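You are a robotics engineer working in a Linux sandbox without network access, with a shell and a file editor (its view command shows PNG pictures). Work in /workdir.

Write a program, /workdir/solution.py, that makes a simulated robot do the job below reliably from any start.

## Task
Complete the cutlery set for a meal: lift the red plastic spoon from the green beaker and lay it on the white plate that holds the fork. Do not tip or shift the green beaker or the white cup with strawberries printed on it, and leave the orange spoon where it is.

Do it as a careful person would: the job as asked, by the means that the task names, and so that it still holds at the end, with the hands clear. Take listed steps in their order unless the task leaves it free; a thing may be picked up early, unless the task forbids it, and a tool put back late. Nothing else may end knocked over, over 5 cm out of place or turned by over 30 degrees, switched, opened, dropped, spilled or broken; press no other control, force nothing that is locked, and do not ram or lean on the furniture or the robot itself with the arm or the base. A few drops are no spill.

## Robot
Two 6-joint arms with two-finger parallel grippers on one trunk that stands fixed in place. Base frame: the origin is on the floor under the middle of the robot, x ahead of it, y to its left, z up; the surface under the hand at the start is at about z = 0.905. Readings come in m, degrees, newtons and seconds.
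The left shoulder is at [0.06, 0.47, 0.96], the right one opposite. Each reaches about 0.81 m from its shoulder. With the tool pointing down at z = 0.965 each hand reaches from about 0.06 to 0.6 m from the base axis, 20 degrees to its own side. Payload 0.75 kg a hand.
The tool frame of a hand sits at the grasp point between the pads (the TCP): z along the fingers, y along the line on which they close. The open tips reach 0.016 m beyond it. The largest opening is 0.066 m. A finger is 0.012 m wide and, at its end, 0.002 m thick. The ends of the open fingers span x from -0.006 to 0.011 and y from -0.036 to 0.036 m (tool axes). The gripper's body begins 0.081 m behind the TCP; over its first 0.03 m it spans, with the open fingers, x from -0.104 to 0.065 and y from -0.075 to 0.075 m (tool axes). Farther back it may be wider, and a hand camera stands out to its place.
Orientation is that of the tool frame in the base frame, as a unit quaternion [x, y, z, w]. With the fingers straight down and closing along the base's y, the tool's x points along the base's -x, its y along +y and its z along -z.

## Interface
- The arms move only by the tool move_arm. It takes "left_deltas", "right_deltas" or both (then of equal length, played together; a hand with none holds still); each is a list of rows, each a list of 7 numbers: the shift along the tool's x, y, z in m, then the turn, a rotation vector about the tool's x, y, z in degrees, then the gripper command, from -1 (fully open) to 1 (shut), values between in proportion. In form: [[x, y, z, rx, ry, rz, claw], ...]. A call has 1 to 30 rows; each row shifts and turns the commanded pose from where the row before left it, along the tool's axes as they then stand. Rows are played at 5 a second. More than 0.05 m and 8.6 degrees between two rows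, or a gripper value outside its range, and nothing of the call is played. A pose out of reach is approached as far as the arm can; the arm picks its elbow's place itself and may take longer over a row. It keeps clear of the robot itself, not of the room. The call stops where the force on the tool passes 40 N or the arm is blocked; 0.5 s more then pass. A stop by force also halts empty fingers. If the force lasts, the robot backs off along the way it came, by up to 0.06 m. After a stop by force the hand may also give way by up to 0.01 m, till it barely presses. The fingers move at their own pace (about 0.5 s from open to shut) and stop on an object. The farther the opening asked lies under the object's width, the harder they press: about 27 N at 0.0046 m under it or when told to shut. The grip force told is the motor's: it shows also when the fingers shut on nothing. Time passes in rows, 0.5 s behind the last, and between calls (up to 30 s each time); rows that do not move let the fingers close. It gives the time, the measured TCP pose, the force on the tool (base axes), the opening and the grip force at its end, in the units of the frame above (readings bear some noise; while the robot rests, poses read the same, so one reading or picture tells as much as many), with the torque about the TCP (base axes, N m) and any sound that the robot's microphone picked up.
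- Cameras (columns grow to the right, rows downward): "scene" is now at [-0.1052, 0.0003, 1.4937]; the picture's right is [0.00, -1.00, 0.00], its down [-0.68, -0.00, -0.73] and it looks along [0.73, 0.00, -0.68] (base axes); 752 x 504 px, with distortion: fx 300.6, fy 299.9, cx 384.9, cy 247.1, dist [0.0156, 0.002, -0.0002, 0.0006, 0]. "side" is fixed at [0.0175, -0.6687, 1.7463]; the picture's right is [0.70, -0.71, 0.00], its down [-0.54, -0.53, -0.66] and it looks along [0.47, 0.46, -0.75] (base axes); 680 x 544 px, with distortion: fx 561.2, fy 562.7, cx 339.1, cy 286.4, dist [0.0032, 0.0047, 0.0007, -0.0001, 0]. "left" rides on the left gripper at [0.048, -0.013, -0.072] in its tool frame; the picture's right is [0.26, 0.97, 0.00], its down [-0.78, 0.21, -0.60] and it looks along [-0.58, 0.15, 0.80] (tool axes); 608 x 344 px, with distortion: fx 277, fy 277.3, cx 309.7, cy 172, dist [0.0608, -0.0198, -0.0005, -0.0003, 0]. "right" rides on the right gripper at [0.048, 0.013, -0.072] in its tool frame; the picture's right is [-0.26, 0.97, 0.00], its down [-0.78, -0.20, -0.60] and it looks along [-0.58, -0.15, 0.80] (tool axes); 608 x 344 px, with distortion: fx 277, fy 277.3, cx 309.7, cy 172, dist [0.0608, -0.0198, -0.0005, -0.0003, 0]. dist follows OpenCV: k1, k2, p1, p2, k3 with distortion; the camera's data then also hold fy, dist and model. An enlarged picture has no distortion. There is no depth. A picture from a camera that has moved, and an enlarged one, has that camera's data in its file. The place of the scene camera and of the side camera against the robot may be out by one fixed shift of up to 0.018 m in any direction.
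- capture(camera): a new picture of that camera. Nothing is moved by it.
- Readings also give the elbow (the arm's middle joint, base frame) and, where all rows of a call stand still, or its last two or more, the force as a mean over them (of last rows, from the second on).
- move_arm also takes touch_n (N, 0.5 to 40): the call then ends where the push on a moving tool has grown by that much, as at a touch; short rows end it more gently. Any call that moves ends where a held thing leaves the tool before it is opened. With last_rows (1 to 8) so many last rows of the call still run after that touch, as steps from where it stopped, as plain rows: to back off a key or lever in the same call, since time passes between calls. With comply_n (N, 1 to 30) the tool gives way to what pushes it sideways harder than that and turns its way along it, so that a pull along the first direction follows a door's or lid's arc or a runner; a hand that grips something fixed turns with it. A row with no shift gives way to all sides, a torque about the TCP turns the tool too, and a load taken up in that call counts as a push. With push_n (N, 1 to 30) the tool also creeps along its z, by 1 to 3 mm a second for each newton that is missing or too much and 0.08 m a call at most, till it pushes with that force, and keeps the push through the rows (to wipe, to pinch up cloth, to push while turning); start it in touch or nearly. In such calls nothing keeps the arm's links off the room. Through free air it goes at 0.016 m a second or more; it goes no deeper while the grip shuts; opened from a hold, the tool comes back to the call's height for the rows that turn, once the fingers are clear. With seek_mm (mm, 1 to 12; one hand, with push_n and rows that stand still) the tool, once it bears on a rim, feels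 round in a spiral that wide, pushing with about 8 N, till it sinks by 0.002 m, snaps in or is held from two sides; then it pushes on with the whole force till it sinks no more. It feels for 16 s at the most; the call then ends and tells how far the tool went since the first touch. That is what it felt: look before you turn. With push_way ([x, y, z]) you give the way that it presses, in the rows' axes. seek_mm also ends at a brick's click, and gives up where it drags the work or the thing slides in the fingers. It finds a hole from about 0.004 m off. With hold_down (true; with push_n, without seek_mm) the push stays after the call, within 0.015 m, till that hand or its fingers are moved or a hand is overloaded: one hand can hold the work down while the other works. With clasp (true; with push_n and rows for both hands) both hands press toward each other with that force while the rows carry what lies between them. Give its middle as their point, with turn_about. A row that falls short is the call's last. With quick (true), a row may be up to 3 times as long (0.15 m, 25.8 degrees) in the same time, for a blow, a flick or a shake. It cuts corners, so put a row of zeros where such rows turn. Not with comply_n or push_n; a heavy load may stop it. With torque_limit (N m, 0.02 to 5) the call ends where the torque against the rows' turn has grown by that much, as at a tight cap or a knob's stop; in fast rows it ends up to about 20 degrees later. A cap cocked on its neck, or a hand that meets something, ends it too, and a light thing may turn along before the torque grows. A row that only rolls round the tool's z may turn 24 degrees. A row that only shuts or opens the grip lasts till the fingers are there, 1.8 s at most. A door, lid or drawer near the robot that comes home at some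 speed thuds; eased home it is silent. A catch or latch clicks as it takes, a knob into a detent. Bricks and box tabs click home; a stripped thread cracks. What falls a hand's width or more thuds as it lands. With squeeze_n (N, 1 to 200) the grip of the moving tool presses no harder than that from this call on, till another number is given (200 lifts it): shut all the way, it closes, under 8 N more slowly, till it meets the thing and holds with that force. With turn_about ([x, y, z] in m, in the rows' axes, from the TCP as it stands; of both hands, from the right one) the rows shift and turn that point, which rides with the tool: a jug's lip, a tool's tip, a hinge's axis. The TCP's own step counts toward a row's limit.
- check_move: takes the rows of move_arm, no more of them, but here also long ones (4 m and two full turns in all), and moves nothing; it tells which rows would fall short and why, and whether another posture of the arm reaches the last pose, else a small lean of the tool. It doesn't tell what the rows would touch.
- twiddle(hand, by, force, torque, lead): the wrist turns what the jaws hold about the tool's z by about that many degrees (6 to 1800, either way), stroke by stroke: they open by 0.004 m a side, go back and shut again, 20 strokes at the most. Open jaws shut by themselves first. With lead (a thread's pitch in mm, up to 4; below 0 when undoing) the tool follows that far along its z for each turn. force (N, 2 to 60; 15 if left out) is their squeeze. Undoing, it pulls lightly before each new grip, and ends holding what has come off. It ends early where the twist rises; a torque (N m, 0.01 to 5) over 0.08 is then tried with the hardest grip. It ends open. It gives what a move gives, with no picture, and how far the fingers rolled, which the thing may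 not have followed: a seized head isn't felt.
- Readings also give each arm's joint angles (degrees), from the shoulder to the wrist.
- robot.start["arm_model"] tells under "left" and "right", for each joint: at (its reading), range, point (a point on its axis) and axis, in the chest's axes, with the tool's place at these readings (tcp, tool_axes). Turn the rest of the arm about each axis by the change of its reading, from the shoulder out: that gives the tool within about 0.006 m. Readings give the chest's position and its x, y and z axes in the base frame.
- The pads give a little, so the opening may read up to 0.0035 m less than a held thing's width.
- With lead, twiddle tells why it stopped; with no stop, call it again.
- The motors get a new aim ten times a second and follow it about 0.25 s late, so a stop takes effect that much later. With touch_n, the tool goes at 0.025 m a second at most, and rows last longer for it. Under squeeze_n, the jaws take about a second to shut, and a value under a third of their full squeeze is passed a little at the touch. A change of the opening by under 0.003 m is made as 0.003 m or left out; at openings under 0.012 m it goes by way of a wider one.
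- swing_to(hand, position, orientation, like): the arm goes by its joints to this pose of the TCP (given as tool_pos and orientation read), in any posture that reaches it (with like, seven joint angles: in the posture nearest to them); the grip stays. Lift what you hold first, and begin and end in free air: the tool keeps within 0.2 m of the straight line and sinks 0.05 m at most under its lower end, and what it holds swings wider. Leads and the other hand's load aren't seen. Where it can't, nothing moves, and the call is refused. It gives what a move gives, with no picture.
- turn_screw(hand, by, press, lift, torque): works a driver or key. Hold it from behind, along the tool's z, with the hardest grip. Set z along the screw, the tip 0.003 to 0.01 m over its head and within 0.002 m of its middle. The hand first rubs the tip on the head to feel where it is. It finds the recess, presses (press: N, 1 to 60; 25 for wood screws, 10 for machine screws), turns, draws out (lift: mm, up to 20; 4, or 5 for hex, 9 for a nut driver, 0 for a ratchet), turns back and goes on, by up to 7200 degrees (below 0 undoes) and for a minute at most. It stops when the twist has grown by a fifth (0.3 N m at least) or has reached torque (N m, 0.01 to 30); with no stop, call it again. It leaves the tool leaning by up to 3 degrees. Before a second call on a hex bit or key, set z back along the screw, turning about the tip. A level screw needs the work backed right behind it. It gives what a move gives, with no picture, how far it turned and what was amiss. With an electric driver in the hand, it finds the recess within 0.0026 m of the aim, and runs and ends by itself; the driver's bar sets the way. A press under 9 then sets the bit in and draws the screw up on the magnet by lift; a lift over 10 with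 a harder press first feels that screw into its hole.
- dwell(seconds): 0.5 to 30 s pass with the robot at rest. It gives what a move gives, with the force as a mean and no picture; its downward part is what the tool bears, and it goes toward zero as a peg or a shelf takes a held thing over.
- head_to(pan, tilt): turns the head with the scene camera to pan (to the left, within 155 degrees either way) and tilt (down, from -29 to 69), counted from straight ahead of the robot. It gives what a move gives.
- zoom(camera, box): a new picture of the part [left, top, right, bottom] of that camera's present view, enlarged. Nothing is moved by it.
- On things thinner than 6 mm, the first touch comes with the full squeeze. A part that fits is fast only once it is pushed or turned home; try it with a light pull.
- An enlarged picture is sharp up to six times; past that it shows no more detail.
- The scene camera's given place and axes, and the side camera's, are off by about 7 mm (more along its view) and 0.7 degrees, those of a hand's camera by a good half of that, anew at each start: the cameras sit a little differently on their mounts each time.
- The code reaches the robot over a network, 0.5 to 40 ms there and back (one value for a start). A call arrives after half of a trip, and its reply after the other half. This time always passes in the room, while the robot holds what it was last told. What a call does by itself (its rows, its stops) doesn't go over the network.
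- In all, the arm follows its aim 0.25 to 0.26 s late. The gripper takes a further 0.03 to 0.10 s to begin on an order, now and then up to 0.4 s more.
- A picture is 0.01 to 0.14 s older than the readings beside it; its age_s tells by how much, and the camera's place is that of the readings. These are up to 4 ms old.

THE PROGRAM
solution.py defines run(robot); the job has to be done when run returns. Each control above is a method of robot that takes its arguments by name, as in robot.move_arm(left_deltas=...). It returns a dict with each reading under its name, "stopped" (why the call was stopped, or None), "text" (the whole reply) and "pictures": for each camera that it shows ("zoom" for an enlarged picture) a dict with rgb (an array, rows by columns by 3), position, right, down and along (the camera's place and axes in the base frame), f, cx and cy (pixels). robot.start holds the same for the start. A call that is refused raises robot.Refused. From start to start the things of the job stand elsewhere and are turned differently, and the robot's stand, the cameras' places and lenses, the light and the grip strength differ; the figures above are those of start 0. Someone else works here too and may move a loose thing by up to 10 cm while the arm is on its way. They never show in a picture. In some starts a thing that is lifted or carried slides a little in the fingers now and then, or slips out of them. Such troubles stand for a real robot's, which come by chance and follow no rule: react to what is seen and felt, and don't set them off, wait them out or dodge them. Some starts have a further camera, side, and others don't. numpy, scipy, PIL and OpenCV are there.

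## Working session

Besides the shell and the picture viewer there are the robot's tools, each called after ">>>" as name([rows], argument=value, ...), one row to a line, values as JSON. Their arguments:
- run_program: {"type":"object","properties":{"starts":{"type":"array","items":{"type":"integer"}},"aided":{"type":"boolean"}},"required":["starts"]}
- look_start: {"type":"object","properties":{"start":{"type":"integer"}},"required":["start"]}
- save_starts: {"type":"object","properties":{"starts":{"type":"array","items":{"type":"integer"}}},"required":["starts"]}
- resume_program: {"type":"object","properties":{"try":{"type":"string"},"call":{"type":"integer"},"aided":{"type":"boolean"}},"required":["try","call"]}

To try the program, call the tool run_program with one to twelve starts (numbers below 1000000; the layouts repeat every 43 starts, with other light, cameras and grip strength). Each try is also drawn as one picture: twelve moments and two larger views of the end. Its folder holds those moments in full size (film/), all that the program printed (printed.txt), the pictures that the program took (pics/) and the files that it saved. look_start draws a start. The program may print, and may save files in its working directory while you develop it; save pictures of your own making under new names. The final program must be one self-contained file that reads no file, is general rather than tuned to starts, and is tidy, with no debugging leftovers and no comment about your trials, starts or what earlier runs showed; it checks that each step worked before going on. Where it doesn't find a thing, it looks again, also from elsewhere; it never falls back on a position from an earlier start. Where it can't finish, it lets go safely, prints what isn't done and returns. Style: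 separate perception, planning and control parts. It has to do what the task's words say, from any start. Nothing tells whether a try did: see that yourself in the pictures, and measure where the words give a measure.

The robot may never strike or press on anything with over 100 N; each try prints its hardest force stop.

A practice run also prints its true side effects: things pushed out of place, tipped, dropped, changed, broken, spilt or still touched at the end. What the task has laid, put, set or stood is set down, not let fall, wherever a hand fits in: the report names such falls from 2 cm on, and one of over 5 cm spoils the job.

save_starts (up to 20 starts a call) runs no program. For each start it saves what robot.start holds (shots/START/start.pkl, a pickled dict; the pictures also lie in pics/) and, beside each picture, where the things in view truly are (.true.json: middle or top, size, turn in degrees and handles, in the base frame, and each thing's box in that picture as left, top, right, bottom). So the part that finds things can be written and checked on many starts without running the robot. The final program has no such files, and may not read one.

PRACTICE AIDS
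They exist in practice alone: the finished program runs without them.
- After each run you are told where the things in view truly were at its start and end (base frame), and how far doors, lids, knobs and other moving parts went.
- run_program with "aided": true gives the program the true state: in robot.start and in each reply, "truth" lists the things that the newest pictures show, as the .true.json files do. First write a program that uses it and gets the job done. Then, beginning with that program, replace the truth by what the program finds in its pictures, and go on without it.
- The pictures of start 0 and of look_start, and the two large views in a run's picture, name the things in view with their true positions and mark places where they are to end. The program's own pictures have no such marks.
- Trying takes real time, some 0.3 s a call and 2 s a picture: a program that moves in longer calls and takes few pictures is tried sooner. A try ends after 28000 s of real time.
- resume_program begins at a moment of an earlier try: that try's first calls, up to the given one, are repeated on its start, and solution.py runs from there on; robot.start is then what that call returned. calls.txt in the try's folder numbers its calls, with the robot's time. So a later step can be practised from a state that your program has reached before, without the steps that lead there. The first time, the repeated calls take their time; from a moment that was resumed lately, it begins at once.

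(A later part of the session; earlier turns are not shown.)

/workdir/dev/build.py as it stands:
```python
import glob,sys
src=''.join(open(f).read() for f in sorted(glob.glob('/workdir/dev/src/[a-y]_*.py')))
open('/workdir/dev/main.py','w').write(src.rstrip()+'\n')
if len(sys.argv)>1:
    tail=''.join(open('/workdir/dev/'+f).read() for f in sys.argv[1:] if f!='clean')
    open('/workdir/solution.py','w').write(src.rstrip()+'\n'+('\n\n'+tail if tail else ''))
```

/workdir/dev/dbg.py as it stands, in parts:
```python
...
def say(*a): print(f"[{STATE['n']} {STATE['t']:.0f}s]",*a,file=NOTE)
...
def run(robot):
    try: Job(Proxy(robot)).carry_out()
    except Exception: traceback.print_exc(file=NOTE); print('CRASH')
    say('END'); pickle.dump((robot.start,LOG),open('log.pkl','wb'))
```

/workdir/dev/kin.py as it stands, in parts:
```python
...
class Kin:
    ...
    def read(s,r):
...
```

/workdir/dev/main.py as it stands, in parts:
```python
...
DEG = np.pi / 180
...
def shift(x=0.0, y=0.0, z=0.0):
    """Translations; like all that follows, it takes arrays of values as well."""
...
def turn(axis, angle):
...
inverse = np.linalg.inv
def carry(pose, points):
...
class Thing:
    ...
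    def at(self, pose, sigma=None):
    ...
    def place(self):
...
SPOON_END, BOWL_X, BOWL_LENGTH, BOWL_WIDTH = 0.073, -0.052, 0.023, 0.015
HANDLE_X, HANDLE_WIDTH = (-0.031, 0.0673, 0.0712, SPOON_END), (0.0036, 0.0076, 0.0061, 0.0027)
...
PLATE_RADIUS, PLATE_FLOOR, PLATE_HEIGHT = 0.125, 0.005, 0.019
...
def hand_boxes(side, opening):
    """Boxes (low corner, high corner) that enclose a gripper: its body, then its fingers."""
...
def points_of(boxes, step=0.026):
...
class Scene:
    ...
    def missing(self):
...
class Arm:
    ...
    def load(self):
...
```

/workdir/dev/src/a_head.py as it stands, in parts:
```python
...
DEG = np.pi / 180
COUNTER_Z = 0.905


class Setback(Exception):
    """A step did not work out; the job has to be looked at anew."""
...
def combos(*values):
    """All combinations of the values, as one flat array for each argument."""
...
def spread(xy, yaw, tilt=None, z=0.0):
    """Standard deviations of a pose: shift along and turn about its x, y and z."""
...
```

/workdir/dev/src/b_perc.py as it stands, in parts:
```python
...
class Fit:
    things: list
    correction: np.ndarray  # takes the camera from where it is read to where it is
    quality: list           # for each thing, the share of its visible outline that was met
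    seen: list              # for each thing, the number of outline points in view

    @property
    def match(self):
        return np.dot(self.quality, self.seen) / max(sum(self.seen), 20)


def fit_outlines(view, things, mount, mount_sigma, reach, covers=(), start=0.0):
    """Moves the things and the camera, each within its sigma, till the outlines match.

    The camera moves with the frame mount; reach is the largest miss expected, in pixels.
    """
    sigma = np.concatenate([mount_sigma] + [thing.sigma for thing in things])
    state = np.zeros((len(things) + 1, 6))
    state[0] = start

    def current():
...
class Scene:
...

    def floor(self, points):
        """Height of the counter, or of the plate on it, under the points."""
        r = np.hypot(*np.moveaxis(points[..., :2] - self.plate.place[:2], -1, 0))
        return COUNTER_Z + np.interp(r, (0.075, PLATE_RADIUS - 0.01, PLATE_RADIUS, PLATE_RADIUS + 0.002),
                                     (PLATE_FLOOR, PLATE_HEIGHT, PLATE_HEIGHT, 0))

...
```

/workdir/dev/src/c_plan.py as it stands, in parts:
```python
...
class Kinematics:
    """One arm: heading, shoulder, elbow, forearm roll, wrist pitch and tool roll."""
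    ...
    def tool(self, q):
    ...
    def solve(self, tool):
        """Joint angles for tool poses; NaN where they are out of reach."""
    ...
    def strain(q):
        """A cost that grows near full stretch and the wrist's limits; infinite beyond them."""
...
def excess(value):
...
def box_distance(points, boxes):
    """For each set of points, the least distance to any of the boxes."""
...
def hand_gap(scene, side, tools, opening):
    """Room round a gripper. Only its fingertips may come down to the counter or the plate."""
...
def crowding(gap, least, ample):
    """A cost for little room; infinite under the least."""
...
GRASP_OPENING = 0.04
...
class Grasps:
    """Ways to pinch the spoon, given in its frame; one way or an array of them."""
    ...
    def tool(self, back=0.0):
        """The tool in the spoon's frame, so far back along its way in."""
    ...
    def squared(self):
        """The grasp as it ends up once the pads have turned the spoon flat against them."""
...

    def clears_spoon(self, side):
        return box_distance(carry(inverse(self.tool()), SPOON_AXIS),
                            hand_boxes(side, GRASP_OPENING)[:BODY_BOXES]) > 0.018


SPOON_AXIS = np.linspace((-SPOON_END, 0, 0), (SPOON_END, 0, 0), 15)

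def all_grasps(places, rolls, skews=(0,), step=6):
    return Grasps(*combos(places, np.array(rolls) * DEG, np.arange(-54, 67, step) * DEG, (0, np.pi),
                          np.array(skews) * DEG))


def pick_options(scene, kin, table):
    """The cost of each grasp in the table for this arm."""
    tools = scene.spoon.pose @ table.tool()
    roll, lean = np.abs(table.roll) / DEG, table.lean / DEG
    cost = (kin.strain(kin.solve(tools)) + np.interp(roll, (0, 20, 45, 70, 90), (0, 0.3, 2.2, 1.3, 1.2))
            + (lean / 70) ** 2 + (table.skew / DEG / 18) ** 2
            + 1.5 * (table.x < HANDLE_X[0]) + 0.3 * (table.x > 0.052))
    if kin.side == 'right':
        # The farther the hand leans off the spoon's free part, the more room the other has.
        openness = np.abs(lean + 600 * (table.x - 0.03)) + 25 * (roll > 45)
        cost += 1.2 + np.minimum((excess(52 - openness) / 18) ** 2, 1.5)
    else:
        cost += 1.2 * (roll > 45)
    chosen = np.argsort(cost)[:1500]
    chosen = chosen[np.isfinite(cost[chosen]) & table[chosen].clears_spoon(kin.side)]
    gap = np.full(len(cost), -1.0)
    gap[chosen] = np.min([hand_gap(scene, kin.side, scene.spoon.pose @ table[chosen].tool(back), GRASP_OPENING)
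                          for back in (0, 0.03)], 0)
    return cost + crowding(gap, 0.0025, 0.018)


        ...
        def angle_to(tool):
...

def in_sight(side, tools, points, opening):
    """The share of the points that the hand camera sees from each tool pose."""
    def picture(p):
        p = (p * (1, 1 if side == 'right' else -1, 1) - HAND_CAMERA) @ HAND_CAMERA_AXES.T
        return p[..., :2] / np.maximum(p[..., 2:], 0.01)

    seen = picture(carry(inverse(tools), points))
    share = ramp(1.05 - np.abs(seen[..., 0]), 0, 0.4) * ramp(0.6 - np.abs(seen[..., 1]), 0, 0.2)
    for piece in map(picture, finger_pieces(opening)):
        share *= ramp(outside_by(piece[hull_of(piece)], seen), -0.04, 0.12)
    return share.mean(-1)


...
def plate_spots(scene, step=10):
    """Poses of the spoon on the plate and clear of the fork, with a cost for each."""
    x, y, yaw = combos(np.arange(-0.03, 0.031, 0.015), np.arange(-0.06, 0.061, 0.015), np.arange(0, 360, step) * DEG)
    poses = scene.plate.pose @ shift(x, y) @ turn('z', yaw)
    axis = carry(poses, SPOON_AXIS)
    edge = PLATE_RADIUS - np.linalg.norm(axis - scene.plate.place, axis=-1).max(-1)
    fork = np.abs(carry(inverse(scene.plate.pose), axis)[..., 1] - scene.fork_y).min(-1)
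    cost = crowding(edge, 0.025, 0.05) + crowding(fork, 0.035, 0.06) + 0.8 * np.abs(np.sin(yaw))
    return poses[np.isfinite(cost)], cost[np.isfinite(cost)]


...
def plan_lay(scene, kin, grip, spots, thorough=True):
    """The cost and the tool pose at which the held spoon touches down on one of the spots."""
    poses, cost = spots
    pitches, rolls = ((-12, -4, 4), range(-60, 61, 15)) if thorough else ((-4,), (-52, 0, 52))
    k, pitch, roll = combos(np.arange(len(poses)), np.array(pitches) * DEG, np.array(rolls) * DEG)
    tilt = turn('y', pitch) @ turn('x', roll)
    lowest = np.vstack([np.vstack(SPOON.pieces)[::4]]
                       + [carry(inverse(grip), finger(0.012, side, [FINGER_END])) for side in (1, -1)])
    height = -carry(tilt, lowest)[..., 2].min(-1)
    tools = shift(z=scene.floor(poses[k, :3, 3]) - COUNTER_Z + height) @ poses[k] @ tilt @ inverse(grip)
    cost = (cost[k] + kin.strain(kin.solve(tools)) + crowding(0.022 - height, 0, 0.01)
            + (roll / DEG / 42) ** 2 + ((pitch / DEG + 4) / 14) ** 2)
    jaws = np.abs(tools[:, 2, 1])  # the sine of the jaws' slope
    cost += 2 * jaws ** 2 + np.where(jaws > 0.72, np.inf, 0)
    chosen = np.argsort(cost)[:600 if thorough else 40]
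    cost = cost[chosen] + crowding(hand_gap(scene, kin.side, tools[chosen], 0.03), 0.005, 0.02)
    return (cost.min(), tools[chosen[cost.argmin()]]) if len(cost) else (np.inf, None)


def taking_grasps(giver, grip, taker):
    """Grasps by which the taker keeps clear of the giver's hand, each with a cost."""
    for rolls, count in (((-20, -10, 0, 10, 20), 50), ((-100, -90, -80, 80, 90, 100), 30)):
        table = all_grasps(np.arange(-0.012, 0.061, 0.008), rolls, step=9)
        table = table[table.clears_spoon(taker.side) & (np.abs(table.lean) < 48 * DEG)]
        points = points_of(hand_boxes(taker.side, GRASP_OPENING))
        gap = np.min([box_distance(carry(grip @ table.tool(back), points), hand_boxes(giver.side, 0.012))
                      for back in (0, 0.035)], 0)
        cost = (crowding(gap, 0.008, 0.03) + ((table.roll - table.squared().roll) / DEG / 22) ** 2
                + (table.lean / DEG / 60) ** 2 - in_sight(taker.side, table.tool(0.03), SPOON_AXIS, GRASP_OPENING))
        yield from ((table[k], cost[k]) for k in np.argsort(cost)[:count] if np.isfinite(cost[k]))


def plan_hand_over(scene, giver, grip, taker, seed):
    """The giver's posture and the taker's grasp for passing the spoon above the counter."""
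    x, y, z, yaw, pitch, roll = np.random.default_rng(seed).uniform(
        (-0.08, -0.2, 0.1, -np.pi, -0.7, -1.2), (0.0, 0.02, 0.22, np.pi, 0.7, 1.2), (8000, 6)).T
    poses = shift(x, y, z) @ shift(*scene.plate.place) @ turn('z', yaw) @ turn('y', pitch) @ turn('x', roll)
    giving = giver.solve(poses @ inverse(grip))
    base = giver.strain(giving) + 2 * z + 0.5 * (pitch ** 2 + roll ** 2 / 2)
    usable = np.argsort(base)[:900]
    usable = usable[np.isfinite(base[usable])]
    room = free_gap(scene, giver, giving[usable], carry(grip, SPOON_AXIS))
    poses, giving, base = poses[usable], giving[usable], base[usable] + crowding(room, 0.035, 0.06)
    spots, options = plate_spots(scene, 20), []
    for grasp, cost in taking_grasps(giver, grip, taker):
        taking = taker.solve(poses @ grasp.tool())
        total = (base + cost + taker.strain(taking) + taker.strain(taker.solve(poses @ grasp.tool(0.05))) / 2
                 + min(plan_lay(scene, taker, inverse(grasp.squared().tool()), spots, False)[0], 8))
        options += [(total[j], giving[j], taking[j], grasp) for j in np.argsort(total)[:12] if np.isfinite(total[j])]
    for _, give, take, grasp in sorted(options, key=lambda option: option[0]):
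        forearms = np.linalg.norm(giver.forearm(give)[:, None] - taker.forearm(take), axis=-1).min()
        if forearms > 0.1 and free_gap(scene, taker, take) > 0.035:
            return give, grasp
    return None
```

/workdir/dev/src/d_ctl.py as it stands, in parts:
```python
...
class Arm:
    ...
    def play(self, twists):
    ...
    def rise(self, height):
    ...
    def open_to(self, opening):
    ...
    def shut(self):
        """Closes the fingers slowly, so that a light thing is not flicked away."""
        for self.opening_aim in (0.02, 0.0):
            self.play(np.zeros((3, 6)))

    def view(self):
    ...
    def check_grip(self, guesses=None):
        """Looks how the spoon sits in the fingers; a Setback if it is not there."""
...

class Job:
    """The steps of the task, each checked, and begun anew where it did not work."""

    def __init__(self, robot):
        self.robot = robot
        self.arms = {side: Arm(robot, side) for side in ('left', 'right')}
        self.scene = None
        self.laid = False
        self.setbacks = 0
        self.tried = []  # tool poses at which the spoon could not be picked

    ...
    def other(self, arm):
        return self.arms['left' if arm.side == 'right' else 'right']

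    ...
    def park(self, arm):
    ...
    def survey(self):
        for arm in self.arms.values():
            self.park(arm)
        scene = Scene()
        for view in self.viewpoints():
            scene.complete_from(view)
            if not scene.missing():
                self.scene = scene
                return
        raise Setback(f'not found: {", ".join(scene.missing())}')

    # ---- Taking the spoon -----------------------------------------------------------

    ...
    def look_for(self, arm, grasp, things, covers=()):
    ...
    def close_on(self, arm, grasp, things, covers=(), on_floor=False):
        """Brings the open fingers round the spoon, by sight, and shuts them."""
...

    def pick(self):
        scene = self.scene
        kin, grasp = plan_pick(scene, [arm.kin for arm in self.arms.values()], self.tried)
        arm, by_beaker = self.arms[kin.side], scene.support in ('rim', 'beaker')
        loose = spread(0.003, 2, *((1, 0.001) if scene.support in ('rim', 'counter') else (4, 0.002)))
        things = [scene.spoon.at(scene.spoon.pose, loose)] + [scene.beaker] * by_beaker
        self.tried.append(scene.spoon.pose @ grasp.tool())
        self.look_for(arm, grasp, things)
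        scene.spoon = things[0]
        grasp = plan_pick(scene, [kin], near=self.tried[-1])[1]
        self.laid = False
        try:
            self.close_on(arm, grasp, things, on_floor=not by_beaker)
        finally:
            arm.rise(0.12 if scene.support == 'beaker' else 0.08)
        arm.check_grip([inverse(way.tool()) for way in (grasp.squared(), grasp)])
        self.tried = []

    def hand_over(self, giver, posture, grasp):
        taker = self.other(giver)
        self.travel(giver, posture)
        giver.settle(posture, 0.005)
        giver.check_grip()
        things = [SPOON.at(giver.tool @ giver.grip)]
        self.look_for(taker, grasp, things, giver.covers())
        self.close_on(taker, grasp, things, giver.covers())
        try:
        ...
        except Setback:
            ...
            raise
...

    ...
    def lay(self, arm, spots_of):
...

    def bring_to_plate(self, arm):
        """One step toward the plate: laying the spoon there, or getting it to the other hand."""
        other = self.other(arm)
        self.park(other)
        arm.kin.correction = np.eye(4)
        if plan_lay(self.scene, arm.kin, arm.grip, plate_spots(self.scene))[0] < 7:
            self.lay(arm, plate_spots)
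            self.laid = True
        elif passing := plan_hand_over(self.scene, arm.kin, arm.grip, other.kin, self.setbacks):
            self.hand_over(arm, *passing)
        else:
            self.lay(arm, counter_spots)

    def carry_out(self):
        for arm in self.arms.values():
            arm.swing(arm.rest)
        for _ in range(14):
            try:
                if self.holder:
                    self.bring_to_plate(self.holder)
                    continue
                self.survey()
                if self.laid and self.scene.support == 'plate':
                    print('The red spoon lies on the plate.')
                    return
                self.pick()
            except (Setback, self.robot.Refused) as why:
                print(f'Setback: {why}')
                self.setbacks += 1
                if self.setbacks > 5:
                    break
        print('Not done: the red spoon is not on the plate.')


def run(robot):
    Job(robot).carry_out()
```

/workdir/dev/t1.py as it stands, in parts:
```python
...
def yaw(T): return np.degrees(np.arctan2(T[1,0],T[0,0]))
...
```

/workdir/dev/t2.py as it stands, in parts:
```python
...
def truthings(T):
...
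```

View /workdir/dev/m1.png

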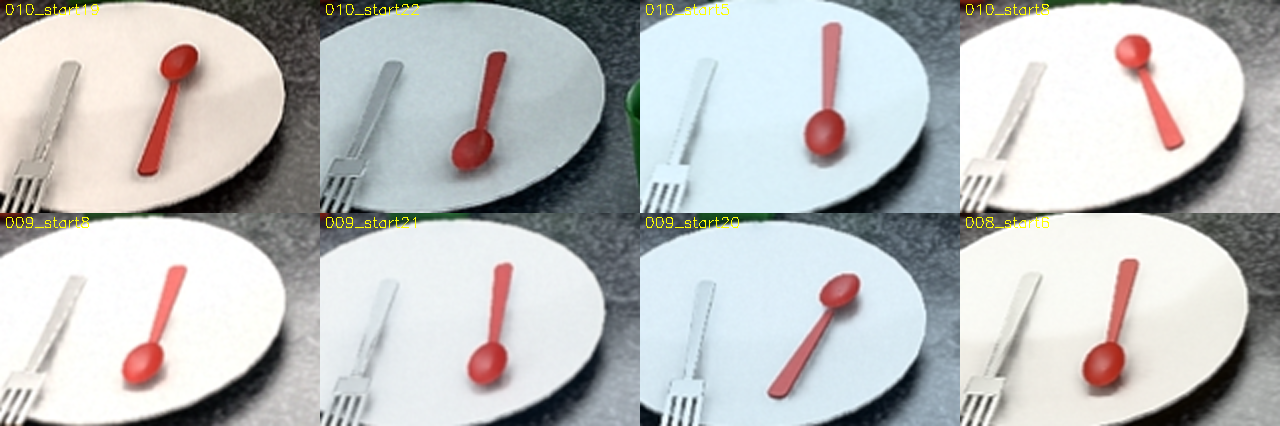

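View /workdir/dev/m2.png

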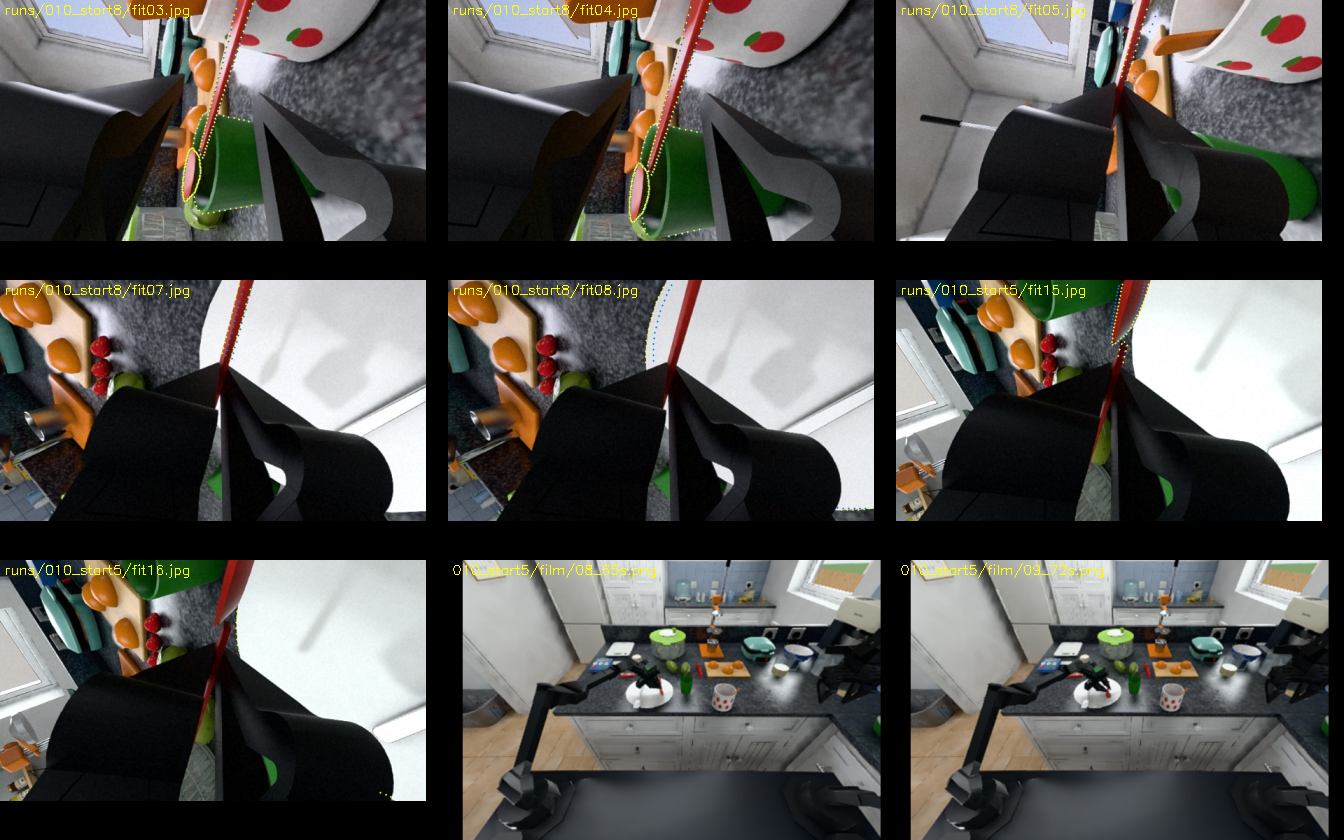

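```bash
cd /workdir && python3 - <<'E'
import re
p='dev/src/c_plan.py'; s=open(p).read()
a=s.index('def pick_options'); b=s.index('def in_sight')
s=s[:a]+'''def grasp_costs(scene, kin, table):
    """How hard each grasp in the table is for this arm, where the spoon now lies."""
    cost = (kin.strain(kin.solve(scene.spoon.pose @ table.tool()))
            + np.interp(np.abs(table.roll) / DEG, (0, 20, 45, 70, 90), (0, 0.3, 2.2, 1.3, 1.2))
            + (table.lean / DEG / 70) ** 2 + (table.skew / DEG / 18) ** 2 + 0.3 * (table.x > 0.052))
    if scene.by_beaker:
        cost += 1.5 * (table.x < HANDLE_X[0])
    else:
        cost += 1.0 * (table.x > HANDLE_X[0]) + (table.lean / DEG / 40) ** 2
    chosen = np.argsort(cost)[:2500]
    chosen = chosen[np.isfinite(cost[chosen]) & table[chosen].clears_spoon(kin.side)]
    gap = np.full(len(cost), -1.0)
    gap[chosen] = np.min([hand_gap(scene, kin.side, scene.spoon.pose @ table[chosen].tool(back),
                                   GRASP_OPENING) for back in (0, 0.03)], 0)
    return cost + crowding(gap, 0.0025, 0.018)


def onward_cost(scene, kin, grasp, spots):
    """How hard it is to get the spoon onto the plate once it is held in this way."""
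    # The farther the hand leans off the spoon's free part, the more room the other hand has.
    openness = abs(grasp.lean / DEG + 600 * (grasp.x - 0.03)) + 25 * (grasp.roll != 0)
    passing = (1.7 if kin.side == 'right' else 4.5) + min((excess(52 - openness) / 18) ** 2, 1.5)
    return min(passing, plan_lay(scene, kin, inverse(grasp.tool()), spots, thorough=False)[0] / 2)


def plan_pick(scene, kins, tried=(), near=None):
    """The arm and the grasp with which to take the spoon from where it is, or None.

    It shuns grasps that were tried in vain and, if asked to, keeps near one.
    """
    if scene.by_beaker:
        tables = [all_grasps((-0.012, 0.012, 0.02, 0.03, 0.04, 0.05, 0.058), range(-90, 91, 6)),
                  all_grasps((-0.046, -0.04), (-6, 0, 6), range(-24, 25, 6), 3)]
    else:
        tables = [all_grasps((BOWL_X, -0.01, 0.01, 0.03, 0.05), (0,))]
    spots, options = plate_spots(scene, 20), []
    for kin, table in product(kins, tables):
        if near is not None:
            table = table[table.angle_to(near) < 25 * DEG]
        cost = grasp_costs(scene, kin, table)
        cost += sum(0.8 * (table.angle_to(grasp) < 30 * DEG) for grasp in tried)
        held, ranked = table.squared(), np.argsort(cost)
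        kinds = np.c_[held.x, held.roll, held.lean, held.flip][ranked]
        options += [(cost[k], kin, table[k]) for k in ranked[np.unique(kinds, axis=0, return_index=True)[1]]]
    best, least = None, np.inf
    for cost, kin, grasp in sorted(options, key=lambda option: option[0]):
        if cost >= least:
            break
        cost += onward_cost(scene, kin, grasp.squared(), spots)
        if cost < least:
            best, least = (kin, grasp), cost
    return best


'''+s[b:]
s=s.replace('''    def clears_spoon(self, side):''','''    def angle_to(self, grasp):
        turned = (inverse(grasp.tool()) @ self.tool())[:, :3, :3]
        return np.arccos(np.clip((np.trace(turned, axis1=1, axis2=2) - 1) / 2, -1, 1))

    def clears_spoon(self, side):''')
s=s.replace('''    cost = crowding(edge, 0.025, 0.05) + crowding(fork, 0.035, 0.06) + 0.8 * np.abs(np.sin(yaw))
''','''    cost = (crowding(edge, 0.025, 0.05) + crowding(fork, 0.035, 0.06) + 0.8 * np.abs(np.sin(yaw))
            + (np.hypot(x, y) / 0.04) ** 2)
''')
s=s.replace('''    poses, cost = spots
''','''    poses, cost = spots
    if not len(poses):
        return np.inf, None
''')
s=s.replace("    return (cost.min(), tools[chosen[cost.argmin()]]) if len(cost) else (np.inf, None)","    return cost.min(), tools[chosen[cost.argmin()]]")
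s=s.replace('''    """The giver's posture and the taker's grasp for passing the spoon above the counter."""''','''    """The cost, the giver's posture and the taker's grasp for passing the spoon in the air."""''')
s=s.replace("    for _, give, take, grasp in sorted","    for cost, give, take, grasp in sorted").replace('''            return give, grasp
    return None''','''            return cost, give, grasp
    return np.inf, None, None''')
s=s.replace("np.argsort(total)[:12]","np.argsort(total)[:12]")
open(p,'w').write(s)
p='dev/src/b_perc.py'; s=open(p).read()
s=s.replace('''    def floor(self, points):''','''    @property
    def by_beaker(self):
        return self.support in ('rim', 'beaker')

    @property
    def spoon_is_on_plate(self):
        reach = np.linalg.norm((self.spoon.points - self.plate.place)[:, :2], axis=1).max()
        return self.support == 'plate' and reach < PLATE_RADIUS - 0.005

    def move(self, pose):
        for thing in (self.plate, self.beaker, self.cup, self.spoon):
            thing.pose = pose @ thing.pose

    def floor(self, points):''')
open(p,'w').write(s)
E
cat > dev/t4.py <<'E'
import sys; sys.path.insert(0,'dev')
from t2 import *
np.set_printoptions(precision=0)
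def tscene(i):
    T=truth.load(i)[1]; s,b,c,p=truthings(T); p=p.at(shift(*p.place)@turn('z',(T['fork']['yaw']-90)*DEG))
    return Scene(p,carry(inverse(p.pose),[T['fork']['centre']])[0,1],b,c,s,'rim')
K={s:Kinematics(s) for s in('left','right')}
def gs(g): return f"x{g.x*1000:4.0f} r{g.roll/DEG:4.0f} a{g.lean/DEG:4.0f} f{g.flip>1:d} s{g.skew/DEG:.0f}"
if __name__=='__main__':
  for i in map(int,sys.argv[1:]) if sys.argv[1:] else range(43):
    sc=tscene(i); t=time.time(); out=f'{i:2d} '
    k,g=plan_pick(sc,K.values()); T=sc.spoon.pose@g.tool(); q=k.solve(T); out+=f"{k.side[0]} {gs(g)} el{q[2]/DEG:3.0f} gap{hand_gap(sc,k.side,T,.04)*1000:3.0f} {time.time()-t:.0f}s"
    for n in range(3):
        grip=inverse(g.squared().tool())
        c,T=plan_lay(sc,k,grip,plate_spots(sc)); out+=f" lay{c:4.1f}"; o=K['left' if k.side=='right' else 'right']
        h,give,g=plan_hand_over(sc,k,grip,o,0) if c>3.5 else (np.inf,0,0)
        if c>3.5: out+=f" h{h:.1f}"
        if c<=h+1.5: out+=f" el{k.solve(T)[2]/DEG:.0f} yaw{yaw(T@grip):.0f} roll{np.degrees(np.arcsin((T@grip)[2,1])):.0f} at{((T@grip)[:2,3]-sc.plate.place[:2])*1000}"; break
        gap=box_distance(carry(grip@g.tool(),points_of(hand_boxes(o.side,.04))),hand_boxes(k.side,.012)); out+=f" >{o.side[0]} {gs(g)} gap{gap*1000:.0f}"; k=o
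    print(out,f'{time.time()-t:.0f}s',flush=True)
E
python3 dev/build.py; export OMP_NUM_THREADS=1; (python3 dev/t4.py $(seq 0 21) > dev/tmp/a.txt &  python3 dev/t4.py $(seq 22 42) > dev/tmp/b.txt; wait); cat dev/tmp/a.txt dev/tmp/b.txt
```

```text
 0 r x  20 r   0 a -36 f1 s0 el 49 gap 13 1s lay inf h1.8 >l x  60 r   0 a  36 f1 s0 gap23 lay 0.3 el83 yaw179 roll0 at[ -0. -15.] 3s
 1 r x  50 r -78 a   6 f0 s0 el 87 gap 17 1s lay inf h0.5 >l x  -4 r   0 a -27 f0 s0 gap29 lay 0.4 el53 yaw-1 roll0 at[ -0. -15.] 3s
 2 l x  50 r   0 a  18 f0 s0 el 54 gap 47 1s lay 0.2 el74 yaw179 roll-0 at[ -0. -15.] 1s
 3 l x  30 r  24 a -24 f1 s0 el 50 gap 21 1s lay 0.2 el65 yaw-1 roll-0 at[ -0. -15.] 1s
 4 r x  50 r   0 a  36 f0 s0 el 71 gap 45 2s lay inf h0.7 >l x -12 r   0 a -27 f0 s0 gap32 lay 0.3 el83 yaw-1 roll0 at[ -0. -15.] 4s
 5 r x  40 r -60 a -30 f1 s0 el 51 gap 19 1s lay inf h1.8 >l x  60 r   0 a  18 f0 s0 gap8 lay 0.2 el65 yaw179 roll-0 at[ -0. -15.] 2s
 6 r x  50 r -18 a  42 f0 s0 el 50 gap 38 1s lay inf h0.3 >l x  -4 r   0 a -27 f0 s0 gap36 lay 0.4 el81 yaw-1 roll0 at[ -0. -15.] 3s
 7 l x  50 r -12 a  12 f0 s0 el 53 gap 47 1s lay 0.2 el67 yaw179 roll0 at[ -0. -15.] 1s
 8 l x  20 r -78 a  -6 f0 s0 el 72 gap 10 1s lay 3.8 h7.7 el53 yaw-171 roll-60 at[ -1. -30.] 3s
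 9 r x  50 r   0 a  36 f0 s0 el 94 gap 45 2s lay inf h0.7 >l x -12 r   0 a -27 f0 s0 gap32 lay 0.4 el56 yaw-1 roll0 at[ -0. -15.] 4s
10 l x  50 r -18 a  42 f0 s0 el 48 gap 45 1s lay 0.4 el96 yaw179 roll0 at[ -0. -15.] 1s
11 r x  30 r  78 a -24 f1 s0 el 55 gap 11 0s lay inf h0.6 >l x  60 r   0 a  27 f0 s0 gap15 lay 0.2 el60 yaw179 roll-0 at[ -0. -15.] 2s
12 r x  50 r -12 a  36 f0 s0 el 57 gap 15 2s lay inf h0.8 >l x -12 r   0 a -27 f0 s0 gap32 lay 0.4 el69 yaw-1 roll0 at[ -0. -15.] 3s
13 r x  50 r   0 a  36 f0 s0 el 67 gap 45 1s lay inf h0.6 >l x -12 r   0 a -27 f0 s0 gap32 lay 0.4 el56 yaw-1 roll0 at[ -0. -15.] 3s
14 r x  30 r -24 a -48 f0 s0 el 45 gap  3 1s lay inf h0.6 >l x  60 r   0 a  27 f0 s0 gap16 lay 0.2 el75 yaw179 roll-0 at[ -0. -15.] 3s
15 r x  50 r   0 a  36 f0 s0 el 93 gap 26 2s lay inf h0.7 >l x -12 r   0 a -27 f0 s0 gap32 lay 0.3 el83 yaw-1 roll0 at[ -0. -15.] 4s
16 l x  50 r -18 a  42 f0 s0 el 47 gap 44 1s lay 0.4 el86 yaw179 roll0 at[ -0. -15.] 1s
17 r x  50 r   0 a  36 f0 s0 el 96 gap 24 2s lay 6.5 h0.6 >l x -12 r   0 a -27 f0 s0 gap32 lay 0.3 el72 yaw-1 roll0 at[ -0. -15.] 4s
18 l x  30 r  66 a   0 f1 s0 el 54 gap 21 1s lay 3.3 el49 yaw-1 roll60 at[ -0. -15.] 1s
19 r x -40 r   0 a -54 f1 s12 el 47 gap  3 0s lay inf h-0.0 >l x  60 r   0 a  27 f0 s0 gap58 lay 0.2 el60 yaw179 roll-0 at[ -0. -15.] 2s
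20 r x -40 r   0 a -54 f1 s0 el 53 gap  3 0s lay inf h0.8 >l x  60 r   0 a  45 f0 s0 gap80 lay 0.8 el49 yaw179 roll0 at[ -0. -15.] 2s
21 r x  30 r -78 a -12 f0 s0 el 54 gap 15 1s lay inf h4.2 >l x  60 r   0 a  18 f1 s0 gap14 lay 0.5 el49 yaw179 roll-0 at[ -0. -15.] 3s
22 r x  50 r -78 a   6 f0 s0 el 95 gap 17 2s lay inf h0.3 >l x -12 r   0 a -18 f1 s0 gap30 lay 0.2 el54 yaw-1 roll0 at[ -0. -15.] 4s
23 r x  20 r -78 a  -6 f0 s0 el 50 gap 11 1s lay inf h1.8 >l x  60 r  10 a   0 f0 s0 gap10 lay 0.2 el54 yaw179 roll0 at[ -0. -15.] 3s
24 r x -40 r   0 a -51 f1 s0 el 52 gap  3 0s lay inf h-0.3 >l x  60 r   0 a  18 f0 s0 gap34 lay 0.2 el65 yaw179 roll-0 at[ -0. -15.] 2s
25 r x  50 r   0 a  36 f0 s0 el 76 gap 46 2s lay inf h0.7 >l x -12 r   0 a -27 f0 s0 gap32 lay 0.4 el56 yaw-1 roll0 at[ -0. -15.] 4s
26 r x  50 r   0 a  36 f0 s0 el 67 gap 45 2s lay inf h1.2 >l x -12 r   0 a -27 f0 s0 gap32 lay 0.5 el49 yaw-1 roll0 at[ -0. -15.] 4s
27 l x  50 r  18 a  36 f0 s0 el 53 gap 45 1s lay 0.2 el68 yaw179 roll0 at[ -0. -15.] 1s
28 l x  50 r   0 a  24 f0 s0 el 51 gap 46 1s lay 0.2 el80 yaw179 roll0 at[ -0. -15.] 1s
29 r x  20 r   0 a -36 f1 s0 el 56 gap 13 1s lay inf h1.4 >l x  60 r   0 a  36 f1 s0 gap23 lay 0.3 el94 yaw179 roll0 at[ -0. -15.] 3s
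30 l x  50 r  24 a  24 f0 s0 el 50 gap 45 1s lay 0.2 el80 yaw179 roll0 at[ -0. -15.] 1s
31 r x -40 r   0 a -48 f1 s0 el 51 gap  3 0s lay 6.8 h-0.3 >l x  60 r   0 a  27 f0 s0 gap43 lay 0.2 el75 yaw179 roll-0 at[ -0. -15.] 2s
32 r x  50 r   0 a  36 f0 s0 el 92 gap 45 2s lay inf h0.7 >l x -12 r   0 a -27 f0 s0 gap32 lay 0.3 el83 yaw-1 roll0 at[ -0. -15.] 4s
33 r x  50 r -72 a  12 f0 s0 el104 gap 26 2s lay inf h0.1 >l x -12 r   0 a -18 f1 s0 gap34 lay 0.2 el54 yaw-1 roll0 at[ -0. -15.] 4s
34 r x  50 r -72 a -36 f0 s0 el 54 gap 13 1s lay inf h4.0 >l x -12 r  90 a   9 f1 s0 gap15 lay 3.6 h7.8 el50 yaw9 roll60 at[ -1. -30.] 4s
35 l x  40 r   0 a  30 f0 s0 el 56 gap 36 1s lay 0.2 el73 yaw179 roll0 at[ -0. -15.] 1s
36 r x  50 r   0 a  36 f0 s0 el 68 gap 33 1s lay inf h0.6 >l x -12 r   0 a -27 f0 s0 gap32 lay 0.4 el56 yaw-1 roll0 at[ -0. -15.] 3s
37 l x  50 r   6 a  36 f0 s0 el 53 gap 45 1s lay 0.2 el91 yaw179 roll0 at[ -0. -15.] 1s
38 r x  20 r -66 a -18 f1 s0 el 56 gap 10 0s lay inf h1.5 >l x  60 r   0 a  18 f1 s0 gap23 lay 0.5 el49 yaw179 roll-0 at[ -0. -15.] 2s
39 l x  40 r   0 a  24 f0 s0 el 55 gap 37 1s lay 0.2 el77 yaw179 roll0 at[ -0. -15.] 1s
40 l x  50 r  30 a  36 f0 s0 el 50 gap 44 1s lay 0.2 el91 yaw179 roll0 at[ -0. -15.] 1s
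41 r x  30 r -30 a -36 f1 s0 el 53 gap 14 1s lay inf h2.5 >l x  60 r -20 a  36 f1 s0 gap15 lay 0.3 el83 yaw179 roll0 at[ -0. -15.] 3s
42 r x  20 r -12 a -36 f1 s0 el 55 gap 11 1s lay inf h1.3 >l x  60 r   0 a  36 f1 s0 gap23 lay 0.3 el85 yaw179 roll0 at[ -0. -15.] 3s
```

```bash
cd /workdir && python3 - <<'E'
p='dev/src/c_plan.py'; s=open(p).read()
a=s.index('def onward_cost'); b=s.index('def plan_pick')
s=s[:a]+'''def onward_cost(scene, kin, grasp, spots):
    """How hard it is to get the spoon onto the plate once it is held in this way."""
    grip = inverse(grasp.tool())
    ends = all_grasps((-0.012, 0.06), (0,), leans=(-27, 0, 27))
    room = crowding(room_to_take(kin.side, grip, ends).max(), 0.008, 0.03)
    passing = (1.7 if kin.side == 'right' else 4.5) + min(room, 2.5)
    return min(passing, plan_lay(scene, kin, grip, spots, thorough=False)[0] / 2)


'''+s[b:]
a=s.index('def all_grasps'); b=s.index('def grasp_costs')
s=s[:a]+'''def all_grasps(places, rolls, leans=range(-54, 67, 6), skews=(0,)):
    rolls, leans, skews = (np.array(angles) * DEG for angles in (rolls, leans, skews))
    return Grasps(*combos(places, rolls, leans, (0, np.pi), skews))


'''+s[b:]
s=s.replace("all_grasps((-0.046, -0.04), (-6, 0, 6), range(-24, 25, 6), 3)]","all_grasps((-0.046, -0.04), (-6, 0, 6), range(-54, 67, 3), range(-24, 25, 6))]")
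a=s.index('def taking_grasps'); b=s.index('def plan_hand_over')
s=s[:a]+'''def room_to_take(giving_side, grip, table):
    """Room between the giving hand and the other, as that comes in for each of the grasps."""
    points = points_of(hand_boxes(OTHER_SIDE[giving_side], GRASP_OPENING))
    return np.min([box_distance(carry(grip @ table.tool(back), points), hand_boxes(giving_side, 0.012))
                   for back in (0, 0.035)], 0)


def taking_grasps(giver, grip, taker):
    """The best grasps by the edges and by the faces for the taking hand, each with a cost."""
    for rolls, count in (((-20, -10, 0, 10, 20), 50), ((-100, -90, -80, 80, 90, 100), 30)):
        table = all_grasps(np.arange(-0.012, 0.061, 0.008), rolls, range(-45, 46, 9))
        table = table[table.clears_spoon(taker.side)]
        cost = (crowding(room_to_take(giver.side, grip, table), 0.008, 0.03)
                + ((table.roll - table.squared().roll) / DEG / 22) ** 2 + (table.lean / DEG / 60) ** 2
                - in_sight(taker.side, table.tool(0.03), SPOON_AXIS, GRASP_OPENING))
        yield from ((table[k], cost[k]) for k in np.argsort(cost)[:count] if np.isfinite(cost[k]))


'''+s[b:]
open(p,'w').write(s)
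p='dev/src/a_head.py'; s=open(p).read()
s=s.replace("COUNTER_Z = 0.905\n","COUNTER_Z = 0.905\nOTHER_SIDE = {'left': 'right', 'right': 'left'}\n")
open(p,'w').write(s)

p='dev/src/d_ctl.py'; s=open(p).read()
s=s.replace('''        for self.opening_aim in (0.02, 0.0):
            self.play(np.zeros((3, 6)))
''','''        self.open_to(0.02)
        self.open_to(0.0)
''')
s=s.replace("return self.arms['left' if arm.side == 'right' else 'right']","return self.arms[OTHER_SIDE[arm.side]]")
s=s.replace("self.tried = []  # tool poses at which the spoon could not be picked","self.tried = []  # grasps that failed on the spoon where it now lies")
s=s.replace('''            if not scene.missing():
                self.scene = scene
                return
''','''            if not scene.missing():
                if self.scene and np.linalg.norm(scene.spoon.place - self.scene.spoon.place) > 0.04:
                    self.tried = []
                self.scene = scene
                return
''')
a=s.index('    def pick(self):'); b=s.index('    def hand_over')
s=s[:a]+'''    def choose_grasp(self):
        """A spoon that seems just out of reach may be nearer than the survey has it."""
        for _ in range(4):
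            choice = plan_pick(self.scene, [arm.kin for arm in self.arms.values()], self.tried)
            if choice:
                return self.arms[choice[0].side], choice[1]
            self.scene.move(shift(-0.012))
        raise Setback('no hand can reach the red spoon safely')

    def pick(self):
        scene = self.scene
        arm, grasp = self.choose_grasp()
        self.tried.append(grasp)
        level = scene.support in ('rim', 'counter')
        loose = spread(0.003, 2, 1, 0.001) if level else spread(0.003, 2, 4, 0.002)
        things = [scene.spoon.at(scene.spoon.pose, loose)] + [scene.beaker] * scene.by_beaker
        self.look_for(arm, grasp, things)
        scene.spoon = things[0]
        choice = plan_pick(scene, [arm.kin], near=grasp)
        if not choice:
            raise Setback(f'seen from near, the spoon is out of reach for the {arm.side} hand')
        grasp, self.laid = choice[1], False
        try:
            self.close_on(arm, grasp, things, on_floor=not scene.by_beaker)
        finally:
            arm.rise(0.12 if scene.support == 'beaker' else 0.08)
        arm.check_grip([inverse(way.tool()) for way in (grasp.squared(), grasp)])
        self.tried = []

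'''+s[b:]
a=s.index('    def bring_to_plate'); b=s.index('def run(robot)')
s=s[:a]+'''    def bring_to_plate(self, arm):
        """One step toward the plate: laying the spoon there, or getting it to the other hand."""
        other = self.other(arm)
        self.park(other)
        arm.kin.correction = np.eye(4)
        laying = plan_lay(self.scene, arm.kin, arm.grip, plate_spots(self.scene))[0]
        if laying > 3.5:
            passing, *how = plan_hand_over(self.scene, arm.kin, arm.grip, other.kin, self.setbacks)
            if passing + 1.5 < laying:
                return self.hand_over(arm, *how)
        self.lay(arm, plate_spots if np.isfinite(laying) else counter_spots)
        self.laid = np.isfinite(laying)

    def step(self):
        """Takes the next step; tells whether the job is seen to be done."""
        if self.holder:
            self.bring_to_plate(self.holder)
            return False
        self.survey()
        if self.laid and self.scene.spoon_is_on_plate:
            return True
        self.pick()
        return False

    def attempt(self, action, *args):
        try:
            return action(*args)
        except (Setback, self.robot.Refused) as why:
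            print(f'Setback: {why}')
            self.setbacks += 1

    def give_up(self):
        """Sets the spoon down, if it is held, and takes the hands away."""
        for spots_of in (plate_spots, counter_spots):
            if self.holder:
                self.attempt(self.lay, self.holder, spots_of)
        for arm in self.arms.values():
            if arm.grip is None:
                self.attempt(self.park, arm)
        self.attempt(self.survey) if not self.holder else None
        print('Not done: the red spoon has not been laid on the plate.')

    def carry_out(self):
        for arm in self.arms.values():
            self.attempt(arm.swing, arm.rest)
        for _ in range(MOST_STEPS):
            if self.attempt(self.step):
                print('The red spoon lies on the plate.')
                return
            if self.setbacks > MOST_SETBACKS:
                break
        self.give_up()


'''+s[b:]
s=s.replace("        self.attempt(self.survey) if not self.holder else None\n","")
s=s.replace('''class Job:
''','''MOST_STEPS, MOST_SETBACKS = 24, 8


class Job:
''')
open(p,'w').write(s)

p='dev/dbg.py'; s=open(p).read()
s=s.replace("    say('END');","    for t in STATE.get('truth',[]):\n        if 'spoon' in t['name']: say('truth',t)\n    say('END');")
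open(p,'w').write(s)
E
python3 dev/build.py dbg.py; export OMP_NUM_THREADS=1; (python3 dev/t4.py 0 1 4 5 8 11 14 18 21 > dev/tmp/a.txt &  python3 dev/t4.py 22 23 29 33 34 38 41 42 > dev/tmp/b.txt; wait); cat dev/tmp/a.txt dev/tmp/b.txt
```

```text
 0 r x  20 r   0 a -42 f0 s0 el 60 gap  9 2s lay inf h0.4 >l x  60 r   0 a  27 f0 s0 gap21 lay 0.2 el72 yaw179 roll-0 at[ -0. -15.] 4s
 1 r x  50 r -78 a   0 f0 s0 el 85 gap 17 2s lay inf h0.5 >l x -12 r   0 a -27 f0 s0 gap31 lay 0.4 el56 yaw-1 roll0 at[ -0. -15.] 4s
 4 r x  50 r   0 a  42 f0 s0 el 78 gap 44 3s lay inf h0.3 >l x  -4 r   0 a -27 f0 s0 gap36 lay 0.4 el81 yaw-1 roll0 at[ -0. -15.] 5s
 5 r x  20 r -66 a -18 f1 s0 el 50 gap  8 1s lay inf h0.8 >l x  60 r   0 a  18 f0 s0 gap18 lay 0.2 el65 yaw179 roll-0 at[ -0. -15.] 3s
 8 l x  20 r -78 a  -6 f0 s0 el 72 gap 10 1s lay 3.8 h7.7 el53 yaw-171 roll-60 at[ -1. -30.] 3s
11 r x  20 r  78 a -18 f1 s0 el 53 gap  9 1s lay inf h0.0 >l x  60 r   0 a  27 f0 s0 gap23 lay 0.2 el60 yaw179 roll-0 at[ -0. -15.] 3s
14 l x -46 r   0 a -39 f1 s-6 el 37 gap  3 2s lay 0.5 el82 yaw-1 roll0 at[ -0. -15.] 2s
18 l x  30 r  66 a   0 f1 s0 el 54 gap 21 2s lay 3.3 el49 yaw-1 roll60 at[ -0. -15.] 2s
21 r x  50 r -72 a -12 f0 s0 el 55 gap 22 1s lay inf h0.8 >l x -12 r   0 a -27 f0 s0 gap21 lay 0.4 el56 yaw-1 roll0 at[ -0. -15.] 3s
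22 r x  50 r -78 a   0 f0 s0 el 91 gap 17 4s lay inf h0.3 >l x -12 r   0 a -18 f1 s0 gap25 lay 0.2 el54 yaw-1 roll0 at[ -0. -15.] 6s
23 r x  20 r -78 a  -6 f0 s0 el 50 gap 11 2s lay inf h1.8 >l x  60 r  10 a   0 f0 s0 gap10 lay 0.2 el54 yaw179 roll0 at[ -0. -15.] 4s
29 l x  20 r  42 a -12 f1 s0 el 44 gap 15 3s lay 0.2 el52 yaw-1 roll0 at[ -0. -15.] 3s
33 r x  50 r -78 a   0 f0 s0 el 99 gap 17 4s lay inf h0.3 >l x -12 r   0 a -18 f1 s0 gap25 lay 0.2 el54 yaw-1 roll0 at[ -0. -15.] 6s
34 r x  50 r -66 a  -6 f1 s0 el 47 gap 17 1s lay inf h0.1 >l x -12 r  10 a -18 f1 s0 gap28 lay 0.2 el60 yaw-1 roll0 at[ -0. -15.] 3s
38 r x  20 r -66 a -18 f1 s0 el 56 gap 10 1s lay inf h1.5 >l x  60 r   0 a  18 f1 s0 gap23 lay 0.5 el49 yaw179 roll-0 at[ -0. -15.] 3s
41 r x  20 r -48 a -12 f0 s0 el 77 gap 11 2s lay inf h1.7 >l x  60 r  10 a   9 f1 s0 gap23 lay 0.5 el49 yaw179 roll0 at[ -0. -15.] 4s
42 r x  20 r   0 a -42 f0 s0 el 50 gap 10 2s lay inf h0.2 >l x  60 r   0 a  27 f0 s0 gap21 lay 0.2 el75 yaw179 roll-0 at[ -0. -15.] 4s
```

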